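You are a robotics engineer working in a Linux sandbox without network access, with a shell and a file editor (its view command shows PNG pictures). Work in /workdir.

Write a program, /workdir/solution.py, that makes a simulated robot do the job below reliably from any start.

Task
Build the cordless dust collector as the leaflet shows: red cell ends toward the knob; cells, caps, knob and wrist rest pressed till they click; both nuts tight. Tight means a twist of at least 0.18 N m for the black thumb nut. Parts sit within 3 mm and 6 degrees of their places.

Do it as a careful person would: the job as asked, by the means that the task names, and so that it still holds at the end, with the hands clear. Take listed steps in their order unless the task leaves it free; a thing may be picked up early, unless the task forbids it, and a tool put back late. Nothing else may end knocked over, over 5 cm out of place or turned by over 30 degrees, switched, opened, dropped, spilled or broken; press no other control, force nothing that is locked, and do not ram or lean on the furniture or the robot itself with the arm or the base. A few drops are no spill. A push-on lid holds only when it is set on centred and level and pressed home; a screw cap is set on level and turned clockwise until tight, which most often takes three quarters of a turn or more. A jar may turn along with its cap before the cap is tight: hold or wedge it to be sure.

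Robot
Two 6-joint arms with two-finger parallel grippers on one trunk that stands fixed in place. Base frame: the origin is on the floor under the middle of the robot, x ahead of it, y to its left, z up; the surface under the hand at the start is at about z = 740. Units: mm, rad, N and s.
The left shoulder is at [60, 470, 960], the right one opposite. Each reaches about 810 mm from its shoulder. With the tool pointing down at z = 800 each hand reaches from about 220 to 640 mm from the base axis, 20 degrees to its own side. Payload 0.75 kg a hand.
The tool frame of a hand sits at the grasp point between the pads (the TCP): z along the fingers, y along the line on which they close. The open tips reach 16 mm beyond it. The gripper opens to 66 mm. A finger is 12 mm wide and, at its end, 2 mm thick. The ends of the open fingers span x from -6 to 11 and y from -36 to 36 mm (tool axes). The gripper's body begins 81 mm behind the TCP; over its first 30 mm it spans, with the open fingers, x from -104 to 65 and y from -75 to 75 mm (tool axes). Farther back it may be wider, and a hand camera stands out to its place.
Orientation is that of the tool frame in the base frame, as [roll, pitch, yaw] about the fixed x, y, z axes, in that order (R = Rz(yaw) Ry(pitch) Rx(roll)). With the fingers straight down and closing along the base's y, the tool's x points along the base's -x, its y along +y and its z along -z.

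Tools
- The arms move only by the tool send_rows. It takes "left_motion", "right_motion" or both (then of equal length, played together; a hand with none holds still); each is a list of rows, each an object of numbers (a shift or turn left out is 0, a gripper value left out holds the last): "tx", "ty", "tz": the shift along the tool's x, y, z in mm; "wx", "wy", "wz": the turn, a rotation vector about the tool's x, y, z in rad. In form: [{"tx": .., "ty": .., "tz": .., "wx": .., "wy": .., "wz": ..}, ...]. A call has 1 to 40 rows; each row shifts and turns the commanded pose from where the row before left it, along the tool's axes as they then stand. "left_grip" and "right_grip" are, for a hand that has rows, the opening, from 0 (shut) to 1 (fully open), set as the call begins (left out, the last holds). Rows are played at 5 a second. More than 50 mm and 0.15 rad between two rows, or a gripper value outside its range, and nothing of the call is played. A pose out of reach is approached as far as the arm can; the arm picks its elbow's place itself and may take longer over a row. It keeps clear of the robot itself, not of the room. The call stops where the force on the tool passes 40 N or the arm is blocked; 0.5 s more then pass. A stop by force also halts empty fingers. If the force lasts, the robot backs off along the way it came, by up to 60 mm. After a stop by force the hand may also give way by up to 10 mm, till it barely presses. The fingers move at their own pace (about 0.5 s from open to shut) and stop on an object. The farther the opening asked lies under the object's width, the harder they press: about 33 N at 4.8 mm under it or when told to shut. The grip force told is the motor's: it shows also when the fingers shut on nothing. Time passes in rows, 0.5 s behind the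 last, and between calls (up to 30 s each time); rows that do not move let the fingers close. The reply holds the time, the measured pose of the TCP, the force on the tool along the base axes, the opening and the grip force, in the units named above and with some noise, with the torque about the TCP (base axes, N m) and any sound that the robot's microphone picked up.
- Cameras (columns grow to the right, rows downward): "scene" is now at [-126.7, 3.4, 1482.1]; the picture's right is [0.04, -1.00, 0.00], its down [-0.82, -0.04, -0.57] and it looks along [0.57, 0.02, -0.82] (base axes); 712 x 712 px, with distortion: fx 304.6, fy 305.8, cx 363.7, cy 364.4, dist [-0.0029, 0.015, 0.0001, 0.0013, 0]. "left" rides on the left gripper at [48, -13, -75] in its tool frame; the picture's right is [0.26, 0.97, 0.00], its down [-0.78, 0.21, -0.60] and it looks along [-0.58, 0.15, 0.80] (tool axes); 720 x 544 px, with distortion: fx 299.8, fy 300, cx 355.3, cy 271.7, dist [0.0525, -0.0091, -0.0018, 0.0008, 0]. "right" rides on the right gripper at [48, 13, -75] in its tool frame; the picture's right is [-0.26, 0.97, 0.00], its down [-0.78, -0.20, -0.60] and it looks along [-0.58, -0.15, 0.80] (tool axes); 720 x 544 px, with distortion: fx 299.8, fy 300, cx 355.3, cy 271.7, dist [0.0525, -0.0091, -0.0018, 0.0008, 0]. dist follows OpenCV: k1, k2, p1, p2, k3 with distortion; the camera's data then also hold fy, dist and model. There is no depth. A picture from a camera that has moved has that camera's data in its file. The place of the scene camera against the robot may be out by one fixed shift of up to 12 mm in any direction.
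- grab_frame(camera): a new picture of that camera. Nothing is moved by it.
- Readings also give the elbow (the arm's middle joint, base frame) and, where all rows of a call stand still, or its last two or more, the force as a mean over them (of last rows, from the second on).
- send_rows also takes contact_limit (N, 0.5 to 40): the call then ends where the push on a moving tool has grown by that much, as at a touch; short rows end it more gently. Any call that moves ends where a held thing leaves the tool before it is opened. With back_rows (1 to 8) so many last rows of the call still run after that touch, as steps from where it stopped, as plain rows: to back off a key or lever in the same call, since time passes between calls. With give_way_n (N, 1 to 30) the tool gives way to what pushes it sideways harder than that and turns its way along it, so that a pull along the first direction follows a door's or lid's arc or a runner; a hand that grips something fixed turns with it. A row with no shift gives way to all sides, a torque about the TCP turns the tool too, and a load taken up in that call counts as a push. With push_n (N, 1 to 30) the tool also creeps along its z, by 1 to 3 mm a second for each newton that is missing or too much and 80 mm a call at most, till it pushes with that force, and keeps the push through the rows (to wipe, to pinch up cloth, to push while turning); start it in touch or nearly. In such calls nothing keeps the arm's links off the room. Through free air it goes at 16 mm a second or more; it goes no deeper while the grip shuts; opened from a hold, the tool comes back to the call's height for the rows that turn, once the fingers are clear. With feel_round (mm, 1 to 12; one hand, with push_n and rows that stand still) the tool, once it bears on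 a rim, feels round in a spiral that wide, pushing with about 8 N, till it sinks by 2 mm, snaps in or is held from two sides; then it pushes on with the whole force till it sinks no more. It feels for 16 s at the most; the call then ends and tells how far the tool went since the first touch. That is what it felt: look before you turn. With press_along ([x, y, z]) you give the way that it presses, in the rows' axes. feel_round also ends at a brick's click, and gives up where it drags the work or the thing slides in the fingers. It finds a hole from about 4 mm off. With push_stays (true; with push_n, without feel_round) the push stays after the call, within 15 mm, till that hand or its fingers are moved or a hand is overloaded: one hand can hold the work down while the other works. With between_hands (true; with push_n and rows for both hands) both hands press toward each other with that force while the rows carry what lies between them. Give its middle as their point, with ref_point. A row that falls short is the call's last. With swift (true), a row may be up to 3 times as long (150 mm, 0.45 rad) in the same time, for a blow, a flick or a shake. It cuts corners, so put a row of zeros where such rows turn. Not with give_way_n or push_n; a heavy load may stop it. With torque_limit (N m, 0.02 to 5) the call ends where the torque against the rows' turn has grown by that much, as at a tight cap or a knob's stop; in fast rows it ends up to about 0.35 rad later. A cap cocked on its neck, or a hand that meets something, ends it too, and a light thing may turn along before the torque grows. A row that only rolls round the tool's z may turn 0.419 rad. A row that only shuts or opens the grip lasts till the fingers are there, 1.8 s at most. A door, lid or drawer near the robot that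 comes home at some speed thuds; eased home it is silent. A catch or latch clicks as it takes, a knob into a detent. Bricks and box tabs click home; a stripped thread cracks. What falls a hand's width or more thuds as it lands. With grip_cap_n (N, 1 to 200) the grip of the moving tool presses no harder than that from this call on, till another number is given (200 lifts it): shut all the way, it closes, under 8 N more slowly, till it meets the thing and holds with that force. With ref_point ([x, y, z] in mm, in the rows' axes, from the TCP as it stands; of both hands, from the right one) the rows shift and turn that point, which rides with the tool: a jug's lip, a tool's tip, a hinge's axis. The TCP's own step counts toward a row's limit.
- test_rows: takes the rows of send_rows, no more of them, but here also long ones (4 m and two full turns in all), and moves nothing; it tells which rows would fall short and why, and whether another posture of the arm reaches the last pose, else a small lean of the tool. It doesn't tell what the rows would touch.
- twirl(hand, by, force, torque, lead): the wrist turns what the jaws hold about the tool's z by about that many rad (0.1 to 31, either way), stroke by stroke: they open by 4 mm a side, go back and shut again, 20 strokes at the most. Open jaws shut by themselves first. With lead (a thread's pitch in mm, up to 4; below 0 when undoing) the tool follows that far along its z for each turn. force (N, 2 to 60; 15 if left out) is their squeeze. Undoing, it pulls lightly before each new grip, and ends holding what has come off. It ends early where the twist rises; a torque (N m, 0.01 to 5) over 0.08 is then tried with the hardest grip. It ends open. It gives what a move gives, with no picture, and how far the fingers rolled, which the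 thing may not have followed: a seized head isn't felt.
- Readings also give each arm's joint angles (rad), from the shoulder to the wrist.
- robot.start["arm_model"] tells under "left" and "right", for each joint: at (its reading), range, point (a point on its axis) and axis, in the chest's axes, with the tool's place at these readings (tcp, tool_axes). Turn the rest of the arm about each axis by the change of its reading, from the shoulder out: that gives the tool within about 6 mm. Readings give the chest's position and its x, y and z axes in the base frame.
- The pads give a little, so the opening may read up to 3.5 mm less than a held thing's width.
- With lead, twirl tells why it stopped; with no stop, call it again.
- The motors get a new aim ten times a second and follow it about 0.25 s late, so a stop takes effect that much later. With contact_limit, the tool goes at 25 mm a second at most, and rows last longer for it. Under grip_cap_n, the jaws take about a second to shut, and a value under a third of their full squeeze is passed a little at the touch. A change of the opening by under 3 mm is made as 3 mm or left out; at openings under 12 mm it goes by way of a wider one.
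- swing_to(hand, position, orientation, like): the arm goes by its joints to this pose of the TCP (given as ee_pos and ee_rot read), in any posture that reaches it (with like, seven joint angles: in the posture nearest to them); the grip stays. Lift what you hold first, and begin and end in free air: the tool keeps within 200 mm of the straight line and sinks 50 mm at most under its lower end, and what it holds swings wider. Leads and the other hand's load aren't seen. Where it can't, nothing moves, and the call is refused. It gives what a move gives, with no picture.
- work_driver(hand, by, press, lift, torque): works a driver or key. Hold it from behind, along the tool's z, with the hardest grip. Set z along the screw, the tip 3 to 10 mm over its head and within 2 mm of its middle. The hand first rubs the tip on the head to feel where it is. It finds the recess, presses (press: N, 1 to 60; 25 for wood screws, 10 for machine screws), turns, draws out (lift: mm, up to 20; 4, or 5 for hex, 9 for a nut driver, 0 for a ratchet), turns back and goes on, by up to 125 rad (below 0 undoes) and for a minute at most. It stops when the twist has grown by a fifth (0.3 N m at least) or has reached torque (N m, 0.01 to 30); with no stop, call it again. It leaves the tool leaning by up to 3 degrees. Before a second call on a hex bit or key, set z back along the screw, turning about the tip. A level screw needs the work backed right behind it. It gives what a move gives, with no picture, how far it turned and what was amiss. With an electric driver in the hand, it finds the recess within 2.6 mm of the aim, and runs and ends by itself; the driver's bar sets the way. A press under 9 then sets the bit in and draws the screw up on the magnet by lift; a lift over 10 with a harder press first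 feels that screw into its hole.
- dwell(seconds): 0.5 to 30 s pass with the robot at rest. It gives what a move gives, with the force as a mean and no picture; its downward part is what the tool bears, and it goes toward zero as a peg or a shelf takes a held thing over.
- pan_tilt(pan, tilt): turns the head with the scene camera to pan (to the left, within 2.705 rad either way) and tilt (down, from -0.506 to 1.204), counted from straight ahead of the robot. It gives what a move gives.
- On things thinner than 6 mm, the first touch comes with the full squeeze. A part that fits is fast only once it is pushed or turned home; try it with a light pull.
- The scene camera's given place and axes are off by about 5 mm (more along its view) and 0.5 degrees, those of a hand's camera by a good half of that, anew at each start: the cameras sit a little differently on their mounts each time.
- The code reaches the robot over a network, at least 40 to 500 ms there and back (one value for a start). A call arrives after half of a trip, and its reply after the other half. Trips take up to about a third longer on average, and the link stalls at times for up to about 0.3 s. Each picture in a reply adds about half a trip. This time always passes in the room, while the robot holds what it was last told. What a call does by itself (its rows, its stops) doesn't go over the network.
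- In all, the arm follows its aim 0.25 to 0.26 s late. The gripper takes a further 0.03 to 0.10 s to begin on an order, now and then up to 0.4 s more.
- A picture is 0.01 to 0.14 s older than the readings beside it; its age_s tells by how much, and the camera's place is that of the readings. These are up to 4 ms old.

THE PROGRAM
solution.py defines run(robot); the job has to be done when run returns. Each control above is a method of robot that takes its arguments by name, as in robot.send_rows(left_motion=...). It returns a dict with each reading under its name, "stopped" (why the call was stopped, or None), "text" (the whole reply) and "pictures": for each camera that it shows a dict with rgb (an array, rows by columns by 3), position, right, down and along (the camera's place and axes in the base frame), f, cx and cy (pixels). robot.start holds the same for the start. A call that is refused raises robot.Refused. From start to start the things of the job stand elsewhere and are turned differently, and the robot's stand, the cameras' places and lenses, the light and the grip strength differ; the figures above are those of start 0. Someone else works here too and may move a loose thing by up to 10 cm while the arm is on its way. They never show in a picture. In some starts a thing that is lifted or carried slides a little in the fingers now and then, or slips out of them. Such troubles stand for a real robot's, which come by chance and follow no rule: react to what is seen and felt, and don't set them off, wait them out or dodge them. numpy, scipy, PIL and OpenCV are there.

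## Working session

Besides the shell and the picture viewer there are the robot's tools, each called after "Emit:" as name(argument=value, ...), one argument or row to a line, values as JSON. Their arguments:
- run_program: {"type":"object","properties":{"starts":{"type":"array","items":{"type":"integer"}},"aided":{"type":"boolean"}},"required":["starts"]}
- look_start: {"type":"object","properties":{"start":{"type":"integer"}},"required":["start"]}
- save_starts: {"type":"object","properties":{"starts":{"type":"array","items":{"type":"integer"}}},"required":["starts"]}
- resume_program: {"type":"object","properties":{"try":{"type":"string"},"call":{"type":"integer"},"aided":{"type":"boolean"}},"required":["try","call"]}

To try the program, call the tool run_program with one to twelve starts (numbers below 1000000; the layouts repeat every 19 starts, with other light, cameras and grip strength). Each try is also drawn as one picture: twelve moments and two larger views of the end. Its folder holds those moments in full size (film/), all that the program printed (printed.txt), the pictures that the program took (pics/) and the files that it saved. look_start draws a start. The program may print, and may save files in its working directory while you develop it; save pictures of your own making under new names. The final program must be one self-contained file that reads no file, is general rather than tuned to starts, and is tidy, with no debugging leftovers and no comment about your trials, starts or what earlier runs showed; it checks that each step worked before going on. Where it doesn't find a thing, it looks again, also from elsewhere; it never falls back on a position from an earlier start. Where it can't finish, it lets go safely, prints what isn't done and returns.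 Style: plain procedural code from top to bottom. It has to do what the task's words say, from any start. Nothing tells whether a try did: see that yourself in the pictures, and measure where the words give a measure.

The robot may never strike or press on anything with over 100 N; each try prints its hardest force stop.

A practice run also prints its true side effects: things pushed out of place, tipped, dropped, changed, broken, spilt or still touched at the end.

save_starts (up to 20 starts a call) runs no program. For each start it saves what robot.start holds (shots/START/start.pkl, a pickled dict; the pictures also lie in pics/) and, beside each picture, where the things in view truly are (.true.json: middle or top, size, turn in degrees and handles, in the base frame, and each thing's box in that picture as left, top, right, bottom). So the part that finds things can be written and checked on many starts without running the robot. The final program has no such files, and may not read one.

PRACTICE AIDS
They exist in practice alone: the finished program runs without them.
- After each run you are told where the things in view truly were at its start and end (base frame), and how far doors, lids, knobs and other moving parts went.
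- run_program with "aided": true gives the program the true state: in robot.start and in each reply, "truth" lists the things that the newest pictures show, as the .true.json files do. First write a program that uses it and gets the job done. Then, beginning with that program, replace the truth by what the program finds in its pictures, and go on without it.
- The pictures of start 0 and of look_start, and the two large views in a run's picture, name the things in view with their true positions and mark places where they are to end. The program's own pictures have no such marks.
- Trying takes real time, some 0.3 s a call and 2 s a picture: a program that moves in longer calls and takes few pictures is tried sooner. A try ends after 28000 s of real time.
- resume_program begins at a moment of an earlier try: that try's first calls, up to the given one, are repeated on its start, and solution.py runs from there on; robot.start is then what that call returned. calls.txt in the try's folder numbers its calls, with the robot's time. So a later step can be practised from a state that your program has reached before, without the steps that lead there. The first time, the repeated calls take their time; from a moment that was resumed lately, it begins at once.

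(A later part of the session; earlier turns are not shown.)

```bash
cd /workdir; cat src/g_scene.py src/h_plan.py
```

```text
# ---------------------------------------------------------------- keeping track of the scene

COUNTS = {'base': 1, 'tray': 2, 'housing': 1, 'rest': 1, 'filter': 1, 'grille': 1, 'rotor': 3, 'cell': 3, 'cap': 3,
          'knob': 1, 'nut': 2}
ROUND = ('rotor', 'cap', 'knob', 'nut')
SMALL = ROUND + ('cell',)
CLICKING = ('cap', 'cell', 'knob', 'rest')

# How far a thing's middle stays from whatever else has been found.
ELBOW_ROOM = {'tray': 105, 'grille': 28, 'rotor': 14}
REACHES = [np.hypot(MAP_X - x, MAP_Y - y) for x, y, _ in SHOULDER.values()]

# Height of a thing's origin when it lies on the bare table, and when it lies in a tray.
LYING = {'tray': (0, 0), 'base': (PLATE, PLATE), 'cell': (8.8, 16), 'filter': (0, 12), 'grille': (0, 12)}

# Poses of a part that look much like its true one.
LOOKALIKES = dict.fromkeys(('rest', 'housing', 'grille'), [at(SLOT_PITCH * k) for k in range(-4, 5) if k])
LOOKALIKES['cell'] = [at(-13) @ rz(PI)]


def share_of(found):
    return found['share']


def every(kind):
    return [thing for thing in things if thing['kind'] == kind]


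def free_seats(kind):
    filled = [seat for other, seat in every('base')[0].get('parts', []) if other == kind]
    return [seat for seat in SEATS[kind] if all(apart(seat, other) > 10 for other in filled)]


def forget(thing):
    things[:] = [other for other in things if other is not thing]


def build_in(thing, seat):
    """From now on a part counts as a piece of the base."""
    forget(thing)
    every('base')[0].setdefault('parts', []).append((thing['kind'], seat))
    for piece in SHAPES[thing['kind']]:
        traced = piece['traced'] and piece['colour'] != 'dark'
        SHAPES['base'].append(solid(apply(seat, piece['points']), piece['colour'], traced))


def within(kind, point, half_x, half_y):
    return any(np.all(abs(apply(inv(thing['pose']), point)[:2]) < [half_x, half_y]) for thing in every(kind))


def aboard(thing):
    return thing['kind'] != 'base' and within('base', thing['pose'][:3, 3], 145, 90)


def move_base(pose):
    """The base is found at a new pose, and what lies on it has gone along."""
    base = every('base')[0]
    for thing in [thing for thing in things if aboard(thing)]:
        thing['pose'] = pose @ inv(base['pose']) @ thing['pose']
    base['pose'] = pose


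def lying(kind, x, y, yaw):
    floor = TABLE + PLATE * within('base', [x, y, TABLE], 145, 90)
    return at(x, y, floor + LYING.get(kind, (0, 4))[within('tray', [x, y, TABLE], 165, 132)]) @ rz(yaw)


def scene_view(robot):
    for hand in HANDS:
        if not arms[hand]['parked']:
            park(robot, hand)
    view = look(robot, 'scene')
    return balanced(dict(view, camera=room['shift'] @ view['camera']))


def off_limits(kind, taken, margin):
    """Where a thing's middle is not looked for: near what is taken, out of reach, and on strange things like it."""
    taken = taken | room['strange'] & (kind in SMALL + ('grille',))
    return (distance_from(taken) <= margin) | (np.minimum(*REACHES) > 770 - 1.2 * ELBOW_ROOM.get(kind, 0))


def find_missing(view, kinds):
    """Look for those things of some kinds whose place is not known."""
    for kind in kinds:
        missing = (len(free_seats(kind)) if kind in SEATS else COUNTS[kind]) - len(every(kind))
        if missing:
            known = [corners_of(thing) for thing in things if thing['kind'] != 'tray']
            taken = covered(known, 3, view['camera'][:3, 3])
            places = spot(view, kind, off_limits(kind, taken, ELBOW_ROOM.get(kind, 5)), missing)
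            things.extend([dict(kind=kind, pose=lying(kind, *place)) for place in places])


def chart_table(view):
    """Note where the table is bare, and where something else than the job's things stands or the table ends."""
    wood = cv2.medianBlur(laid_flat(view, 'wood', 0), 5) > 0.5
    ours = covered(map(corners_of, things), 10, view['camera'][:3, 3])
    room['strange'] = distance_from(distance_from(wood | ours) > 45) <= 45
    room['edge'] = MAP_X[(wood.mean(1) > 0.5).argmax(), 0]
    room['strange'] |= MAP_X < room['edge']
    room['bare'] = wood & ~ours


def relief(skip=()):
    """The height of what stands on each cell of the map; strange things are taken to rise steeply from their foot."""
    behind = room['strange'] & (MAP_X > room['edge'] + 200)
    heights = (TABLE + np.minimum(2.5 * distance_from(~behind), 220)).astype(np.float32)
    pieces = [apply(thing['pose'], piece['points']) for thing in things if not any(thing is t for t in skip)
              for piece in SHAPES[thing['kind']]]
    drawn = np.zeros_like(heights)
    for corners in sorted(pieces, key=lambda corners: corners[:, 2].max()):
        paint(drawn, corners, corners[:, 2].max())
    return np.maximum(heights, drawn)


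def upright(pose, z):
    return at(*pose[:2, 3], z) @ rz(yaw_of(pose))


def restings(thing):
    """Ways in which a part may have come to lie at its place: on a seat, or level or aslant on what is there."""
    kind, flat = thing['kind'], upright(thing['pose'], 0)
    poses = [every('base')[0]['pose'] @ seat for seat in free_seats(kind)]
    poses = [pose for pose in poses if apart(pose, flat) < 30]
    floors = cv2.morphologyEx(relief([thing]), cv2.MORPH_OPEN, disc(10))[covered([corners_of(thing)], 4)]
    tilts = [np.eye(4), *map(rx, (-0.4, -0.2, 0.2, 0.4)), *map(ry, (-0.3, -0.12, 0.12, 0.3))]
    for floor in np.unique(np.percentile(floors, [5, 50, 95], method='nearest').round()):
        for tilt in tilts:
            poses.append(at(z=floor - corners_of(dict(kind=kind, pose=flat @ tilt))[:, 2].min()) @ flat @ tilt)
    return poses


def occupied(thing, pose):
    """Whether a pose of a part lies in another one that is known, or in a bare motor, which looks like a rotor."""
    base, kind = every('base')[0], thing['kind']
    places = [other['pose'] for other in every(kind) if other is not thing and other.get('seen')]
    places += [base['pose'] @ seat for other, seat in base.get('parts', []) if other == kind]
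    places += [base['pose'] @ at(*shaft, -3) for shaft in SHAFTS if kind == 'rotor']
    core = [(x, 0, 0) for x in (range(-24, 25, 8) if kind == 'cell' else [0])]
    return any(norm(apply(pose, core)[:, None] - apply(place, core)).min() < 11 for place in places)


def match(view, thing, prior, reach, doubt):
    """The best fit of a part within some reach of a pose."""
    kind, steps = thing['kind'], np.linspace(-reach, reach, 2 * int(reach / 1.5) + 1)
    if kind in ROUND:
        turns = np.arange(-3, 4) * 0.128 if kind == 'rotor' else [0]
    else:
        turns = np.arange(-3, 4) * reach / 200 if kind == 'cell' else np.arange(-2, 3) * reach / 600
    turned = [prior @ rz(turn) for turn in turns]
    rough = scan(view, thing, [at(x, y) @ pose for pose in turned for x in steps for y in steps], 1.5)
    found = fit(view, thing, rough, doubt, (8, 5, 3, 2) if kind in ROUND else (12, 8, 5, 3, 2))
    return dict(found, share=0.0) if occupied(thing, found['pose']) else found


def unconfused(view, thing, found, doubt):
    """A fit, or one of a pose that looks much the same, if that agrees clearly better."""
    twins = [fit(view, thing, found['pose'] @ twin, doubt) for twin in LOOKALIKES.get(thing['kind'], ())]
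    return max([found] + [twin for twin in twins if twin['share'] > max(0.68, found['share'] + 0.03)], key=share_of)


def notice(view, thing, reach, fallen=False):
    """Update a loose part from a hand camera's view, if it shows within some reach of where it was thought."""
    kind = thing['kind']
    doubt = [4, 4, 3, 0.001, 0.12, 0.1] if kind == 'cell' else [4, 4, 1.5, 0.005, 0.005, 0.1]
    found = unconfused(view, thing, match(view, thing, thing['pose'], reach, doubt), doubt)
    if found['share'] < 0.75:
        doubt = [6, 6, 6, 0.001 if kind == 'cell' else 0.12, 0.12, 0.1]
        priors = [thing['pose']] + (restings(thing) if fallen else [])
        others = [match(view, thing, prior, reach, doubt) for prior in priors]
        other = unconfused(view, thing, max(others, key=lambda other: other['share'] * (other['count'] >= 12)), doubt)
        found = other if other['share'] > max(0.7 if other['count'] > 45 else 0.8, found['share'] + 0.15) else found
    seen = found['share'] > 0.6 and found['count'] >= 12
    if seen:
        thing.update(pose=found['pose'], seen=True)
    return seen


def notice_base(view, reach=20, trust=0.012):
    """Update the base from a hand camera's view, searching within some reach of where it was.

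    Another place has to agree better than the old one by so much more for each millimetre between them.
    """
    base = every('base')[0]
    prior, steps = upright(base['pose'], TABLE + PLATE), np.linspace(-reach, reach, 15)
    doubt, widths = [3, 3, 1, 0.003, 0.003, 0.02], (8, 5, 3, 2)
    if len(outline(view, base, prior)['points']) < 70:
        move_base(fit(view, base, prior, np.divide(doubt, 4), (3, 2))['pose'])
        return
    found = fit(view, base, prior, doubt, widths)
    if found['share'] < 0.7:
        rough = scan(view, base, [at(x, y) @ prior @ rz(turn) for turn in steps / 120 for x in steps for y in steps], 2)
        other = fit(view, base, rough, doubt, widths)
        margin = trust * (5 + apart(other['pose'], found['pose']))
        found = other if other['share'] > max(0.6, found['share'] + margin) else found
    if found['share'] < 0.37:
        raise Trouble('the base is not where it was')
    move_base(found['pose'])


def trace_base(view):
    """Find the base again in the scene camera's view, with whatever has been built onto it."""
    base = every('base')[0]
    prior, steps = upright(base['pose'], TABLE + PLATE), np.arange(-125, 126, 5)
    roughs = [scan(view, base, [at(x, y) @ turned for x in steps for y in steps], 1.5)
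              for turned in [prior @ rz(turn) for turn in np.arange(-9, 10) * 0.07]]
    found = max([fit(view, base, rough, [5, 5, 0.1, 0.001, 0.001, 0.05], (4, 3, 2)) for rough in roughs],
                key=lambda result: result['count'])
    move_base(found['pose'])


def survey_base(robot):
    """Look at the whole base with a free hand; if it has gone far, with the scene camera first."""
    base = every('base')[0]
    try:
        notice_base(look_down(robot, base['pose'][:3, 3], 190) or scene_view(robot), 25, 0.002)
    except Trouble:
        trace_base(scene_view(robot))
        notice_base(look_down(robot, base['pose'][:3, 3], 170) or scene_view(robot), 25, 0.002)


def confirm(robot, thing):
    """Have a good look at the place where a part may lie, and count on it if it is there."""
    view = look_down(robot, thing['pose'][:3, 3], 150 if thing['kind'] in SMALL else 190)
    seen = view is not None and notice(view, thing, 20, fallen=True)
    (things if seen else room['misses']).append(thing)
    return seen


def views(robot, places=()):
    """Pictures of the table, one by one: of some places, from the scene camera, and from the hands all over it."""
    spots = ((110, 400), (330, 400), (330, 130), (110, 130))
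    sweep = [(room['edge'] + x, y * side) for side in (-1, 1) for x, y in spots]
    for place in [*places, None, *sweep]:
        view = scene_view(robot) if place is None else look_down(robot, np.r_[place, TABLE], 230)
        if view is not None:
            yield balanced(view) if view['hand'] else view


def search(robot, kind):
    """Look for a part of some kind, first where it was lost and then all over the table."""
    lost = [miss for miss in room['misses'] if miss['kind'] == kind][-1:]
    if lost and confirm(robot, dict(lost[0])):
        return
    colours = {piece['colour'] for piece in SHAPES[kind]} - {'face', 'hole'}
    alike = [apply(thing['pose'], piece['points']) for thing in things for piece in SHAPES[thing['kind']]
             if piece['colour'] in colours]
    for view in views(robot, [miss['pose'][:2, 3] for miss in lost]):
        for found in spot(view, kind, off_limits(kind, covered(alike, 3, view['camera'][:3, 3]), 2), 2):
            if confirm(robot, dict(kind=kind, pose=lying(kind, *found))):
                return
    room['misses'] = []
    things[:] = [thing for thing in things if thing['kind'] not in SEATS or aboard(thing)]
    find_missing(scene_view(robot), [other for other in COUNTS if other in SEATS])


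def lose(thing):
    """Note that a part is not where it was thought to be."""
    forget(thing)
    room['misses'].append(thing)
    return Trouble(f'the {thing["kind"]} is not where it was')


def find_base(robot):
    """Look for the base until its outline shows where the colours suggest it."""
    for view in views(robot):
        for x, y, yaw in spot(view, 'base', off_limits('base', MAP_X < 0, 5), 3):
            for turn in (0, PI):
                base = dict(kind='base', pose=lying('base', x, y, yaw + turn))
                if view['hand']:
                    found = sight_base(view, base)
                else:
                    found = fit(view, base, base['pose'], [5, 5, 3, 0.001, 0.001, 0.05], (4, 3, 2))
                if found['share'] > 0.65 and found['count'] > 70:
                    return base
    raise Trouble('the base was not found')


def get_ready(robot):
    """Find the base, calibrate on it, and then find everything else."""
    room.update(shift=np.eye(4), bare=MAP_X > 0, strange=MAP_X < 0, edge=MAP_X[0, 0], misses=[])
    wake(robot)
    base = find_base(robot)
    things.append(base)
    rough = base['pose']
    learn_arms(robot, base)
    room['shift'] = at(*(base['pose'] - rough)[:2, 3])
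    view = scene_view(robot)
    find_missing(view, ['tray', 'housing', 'rest', 'filter'])
    chart_table(view)
    find_missing(view, COUNTS)
# ---------------------------------------------------------------- choosing grips, stopping places and the base's place

# Per kind: the width between the pads, the fingertips' height over the part's origin and how far they reach down
# beside it, the grip's sideways place, and the height over its seat at which the part first meets what takes it.
GRIPS = {'base': (26, 0, 23, 0, 0), 'rotor': (26, 9.5, 8.5, 0, 25), 'cap': (17.6, 2.5, 11.5, 0, 6.3),
         'cell': (17.7, -6, 15, 0, 8), 'knob': (23.8, 3, 17, 0, 11), 'rest': (56, 22, 24, 0, 16),
         'housing': (3.8, 49, 23, 40.4, 87), 'filter': (5.7, 12.5, 11.5, 0, 27), 'grille': (8, 5, 12.5, 0, 15),
         'nut': (25.8, 3.5, 10.5, 0, 12.5)}
ALONG = {'rest': (0, -35, 35), 'cell': (0, -15, 15)}
LEANS = np.radians([0, 8, -8, 15, -15, 21, -21, 27, -27, 32, 37, 42])
PAD = at(3.3, 0, 13.3)
BODY_CORNERS = [(x, y * side, z) for side in (-1, 1)
                for x, y, z in ((65, 36, -70), (35, 75, -78), (-30, 75, -78), (-104, 36, -81))]
TRUNK_X, TRUNK_Z = 190, 885
TRAIL = 120.0
STEP = 0.07

SEATS = {'rotor': [at(*shaft, 12) for shaft in SHAFTS], 'cap': [at(*shaft, 31) for shaft in SHAFTS],
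         'cell': [at(*bay, 12.5) for bay in BAYS], 'knob': [at(*SPINDLE, 1)], 'rest': [at(MIDDLE, CELL_ROW, 0)],
         'housing': [at(MIDDLE, MOTOR_ROW, 0)], 'filter': [at(MIDDLE, MOTOR_ROW, 45.5)],
         'grille': [at(MIDDLE, MOTOR_ROW, 72)], 'nut': [at(*stud, 74.3) for stud in STUDS]}
STOPS = dict.fromkeys(('rotor', 'cap', 'knob'), [at(x, y) for x, y in ((100, -5), (16, -8), (-52, -8), (-112, -2))])
STOPS.update(cell=[at(x, y, 8.8) for x, y in ((118, -8), (16, -14), (-52, -14))],
             nut=[at(126, 5), at(MIDDLE - 60, MOTOR_ROW, 74.4), at(MIDDLE + 60, MOTOR_ROW, 74.4)])


def span(kind):
    """How wide the fingers open for a part."""
    return min(FULL_OPENING, max(20, GRIPS[kind][0] + (8 if kind == 'cell' else 11)))


def underside(opening):
    """Points all over what faces down on the gripper."""
    tip, root = np.array(FINGER_TIP), np.array([(-26, 6, -50), (20, 5, -32), (20, 24, -32), (-24, 24, -40)])
    steps = np.linspace(0, 1, 6)
    finger = [(1 - t) * (tip[i - 1] * s + tip[i] * (1 - s)) + t * (root[i - 1] * s + root[i] * (1 - s))
              for i in range(4) for s in steps[1:] for t in np.linspace(0, 1, 12)]
    finger += [(x, y, np.interp(x, (-28, 21, 32), (-48, -31, -48))) for x in range(-28, 33, 3) for y in range(6, 28, 3)]
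    body = [(x, y, z) for low, high, half, z in ((-30, 35, 75, -78), (35, 65, 36, -70), (-104, -30, 36, -81))
            for x in np.linspace(low, high, (high - low) // 5 + 1) for y in np.linspace(-half, half, half * 2 // 5 + 1)]
    return np.vstack([finger_points(finger, opening, side) for side in (-1, 1)] + [body])


def grips_on(kind):
    """The ways to hold a part: a cost and the tool's pose in the part's axes each."""
    _, height, _, aside, _ = GRIPS[kind]
    for lean in LEANS:
        for along in ALONG.get(kind, [0]):
            for across in {aside, -aside}:
                for heading in (0, PI) if kind == 'cell' else [0]:
                    tip = height + 4 * np.cos(lean) + 4.85 * abs(np.sin(lean))
                    yield (lean / 0.35) ** 2 + abs(along) / 35, stance(along, across, tip, heading, lean) @ inv(PAD)


def turns_of(kind):
    """The turns about the upright that make no difference to a part."""
    return np.arange(24) * PI / 12 if kind in ROUND + ('base',) else [0] if kind == 'cell' else [0, PI]


def obstacles(thing, opening=None):
    heights = relief([thing])
    return dict(points=underside(opening or span(thing['kind'])), near=cv2.dilate(heights, disc(2)),
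                wide=cv2.dilate(heights, disc(8)))


def strain(hand, pose, lift):
    """How awkward it is for an arm to come down on a pose from above, and to press there without meeting the trunk."""
    cost = 0.0
    for height in (0, lift):
        q = readings_for(hand, at(z=height) @ pose)
        if q is None or q[2] < 0.45 or abs(q[5]) > 2.85:
            return np.inf
        cost = max(cost, (max(0, 0.85 - q[2]) / 0.25) ** 2 + (q[5] / 4) ** 2)
    corners = apply(pose, BODY_CORNERS)
    return cost + (np.minimum(TRUNK_X - corners[:, 0], TRUNK_Z - corners[:, 2]).max().clip(0, 20) / 5) ** 2


def best_pose(hand, kind, place, grip, lift, around, shun=()):
    """The cost and the pose of the tool that best has this grip on a part at some place. Some holds are shunned."""
    best = (np.inf, None)
    for turn in turns_of(kind):
        hold = rz(turn) @ grip
        pose = place @ hold
        shunned = sum(abs(hold[:3, 1] @ bad[:3, 1]) > 0.85 and apart(hold @ PAD, bad @ PAD) < 8 for bad in shun)
        cost = strain(hand, pose, lift) + 8 * shunned
        if cost < best[0]:
            points = apply(pose, around['points'])
            near, wide = [np.sqrt(np.sum(around[margin][cells_of(points)] > points[:, 2]))
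                          for margin in ('near', 'wide')]
            cost += (min(25, 10 + 1.5 * near) if near else 0) + min(4, wide / 2)
        best = (cost, pose) if cost < best[0] else best
    return best


def way_to_move(thing, start, end, around, lift):
    """The cheapest way to take a part from one place to another in one grip."""
    kind, best = thing['kind'], dict(cost=np.inf)
    for hand in HANDS:
        if max(apart(place, at(*SHOULDER[hand])) for place in (start, end)) >= 790:
            continue
        for cost, grip in grips_on(kind):
            if cost >= best['cost']:
                continue
            putting, down = best_pose(hand, kind, end, grip, lift + 10, around)
            if cost + putting < best['cost']:
                taking, up = best_pose(hand, kind, start, grip, 40, around, thing.get('shun', ()))
                total = cost + putting + taking
                if total < best['cost']:
                    best = dict(cost=total, taking=taking, thing=thing, hand=hand, grip=grip, up=up, down=down)
    return best


def stops_for(thing):
    """Free places on the base where a small part can be set down to be gripped anew."""
    base = every('base')[0]['pose']
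    return [stop for stop in STOPS.get(thing['kind'], ())
            if all(apart(base @ stop, other['pose']) > 62 for other in every(thing['kind']))]


def next_move(kind):
    """The move toward the hardest free seat of a kind, straight or to a stop. A part lying on the base goes first."""
    base, mouth, options = every('base')[0]['pose'], GRIPS[kind][4], []
    started = [thing for thing in every(kind) if aboard(thing)][:1]
    parts = [(thing, obstacles(thing)) for thing in started or every(kind)]
    meant = [seat for seat in free_seats(kind)
             if any('seat' in thing and apart(seat, thing['seat']) < 10 for thing in started)]
    for seat in meant or free_seats(kind):
        ways = [dict(way_to_move(thing, thing['pose'], base @ seat, around, mouth), seat=seat, stop=None)
                for thing, around in parts]
        for thing, around in parts:
            extra = 2.5 + 3 * thing.get('stops', 0)
            for stop in stops_for(thing):
                least = min(way['cost'] for way in ways)
                if least <= extra:
                    continue
                first = way_to_move(thing, thing['pose'], base @ stop, around, 10)
                if first['cost'] + extra < least:
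                    second = way_to_move(thing, base @ stop, base @ seat, around, mouth)
                    ways.append(dict(first, seat=seat, stop=stop, cost=first['cost'] + second['cost'] + extra))
        options.append(min(ways, key=lambda way: way['cost']))
    return (min if started else max)(options, key=lambda way: way['cost'])


def longest_stroke(place):
    """The hand, and its poses in the nut's axes, that turn a nut farthest clockwise in one grip."""
    best = (-np.inf, None, [])
    for hand in HANDS:
        for cost, grip in grips_on('nut'):
            stroke, before = [], None
            for turn in np.arange(0, 4 * PI, STEP):
                hold = at(z=1.5) @ rz(-turn) @ grip @ at(x=PAD[0, 3])
                q = readings_for(hand, place @ hold) if strain(hand, place @ hold, 30) < 2.5 else None
                if q is None:
                    stroke = []
                else:
                    stroke = [hold] if before is None or np.max(abs(q - before)) > 0.5 else stroke + [hold]
                best = max(best, (len(stroke) / (1 + cost), hand, stroke), key=lambda option: option[0])
                before = q
    if len(best[2]) < 10:
        raise Trouble('the nut is out of reach')
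    return best[1:]


def level(pose):
    """A pose's place and direction on the table, as complex numbers."""
    return complex(*pose[:2, 3]), np.exp(1j * yaw_of(pose))


def reach_cost(hand, kind, spots, directions):
    """A quick guess at how hard it is to hold a part at these places and directions."""
    leans = np.radians(np.arange(-26, 43, 4))[:, None]
    way = (spots - complex(*SHOULDER[hand][:2])) / directions
    way = abs(way) if kind in ROUND + ('base',) else abs(way.real) + 1j * (abs(way.imag) - GRIPS[kind][3])
    stretch = np.maximum(0, abs(way - 200 * np.sin(leans)) - (545 if kind == 'housing' else 562))
    return ((leans / 0.35) ** 2 + (stretch / 14) ** 2).min(0)


def seats_cost(kinds, middles, directions):
    """How hard the free seats of some kinds are to serve, straight or by a stop, for each place of the base."""
    def reaching(kind, place):
        return np.array([reach_cost(hand, kind, middles + directions * level(place)[0], directions) for hand in HANDS])

    cost = np.zeros(len(middles))
    for kind in kinds:
        takes = np.array([[np.median([reach_cost(hand, kind, *level(thing['pose'])) for thing in every(kind)] or 0)]
                          for hand in HANDS])
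        stops = [reaching(kind, stop) for stop in STOPS.get(kind, ())]
        for seat in free_seats(kind):
            puts = reaching(kind, seat)
            ways = [(takes + stop).min(0) + (stop + puts).min(0) + 2 for stop in stops]
            cost += np.min([(takes + puts).min(0)] + ways, 0) ** 1.5 / 2
            if kind == 'nut':
                cost += 4 * np.sqrt(puts.min(0))
            if kind in CLICKING:
                cost += (np.maximum(0, TRUNK_X + 80 - (middles + directions * level(seat)[0]).real) / 15) ** 2
    return cost


def best_drag(kinds, later):
    """How to drag the base over free table to bring seats into reach: the gain, the motor to hold, its shift, the turn.

    The base trails and turns behind the point that is pulled.
    """
    base = every('base')[0]
    taken = covered([corners_of(thing) for thing in things if thing is not base], 0)
    taken |= room['strange'] & (MAP_X > room['edge'] + 200)
    space = distance_from(taken) - distance_from(~taken)
    rim = np.r_[np.add.outer(np.linspace(-145, 145, 20), [-90j, 90j]).ravel(),
                np.add.outer(np.linspace(-90j, 90j, 13), [-145, 145]).ravel()]
    middle, direction = level(base['pose'])
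    motor, x, y = np.mgrid[0:3, -150:61:10, -150:151:10].reshape(3, -1)
    shift, lever = x + 1j * y, np.array([complex(*shaft) for shaft in SHAFTS])[motor]
    held, turn, free = middle + direction * lever, np.zeros(len(motor)), np.ones(len(motor), bool)
    for share in np.linspace(0, 1, 7):
        if share:
            turn += (np.conj(directions * lever) * shift).imag / 6 / (TRAIL ** 2 + abs(lever) ** 2)
        directions = direction * np.exp(1j * turn)
        middles = held + share * shift - directions * lever
        outline_then = middles[:, None] + directions[:, None] * rim
        gap, brink = space[cells_of(np.dstack([outline_then.real, outline_then.imag]))].min(1), outline_then.real.min(1)
        if not share:
            least_gap, least_brink = min(12, gap[0] - 2), min(room['edge'] + 8, brink[0] - 2)
        free &= (gap >= least_gap) & (brink >= least_brink)
    effort = np.min([np.maximum(*[reach_cost(hand, 'base', spots, 1) for spots in (held, held + shift)])
                     for hand in HANDS], 0)
    afterwards = seats_cost(later, middles, directions)
    cost = seats_cost(kinds, middles, directions) + np.minimum(afterwards, afterwards[free].min() + 4)
    total = np.where(free, cost + abs(shift) / 100 + effort / 2, np.inf)
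    i = total.argmin()
    return cost[abs(shift).argmin()] - total[i], motor[i], shift[i], turn[i]
```

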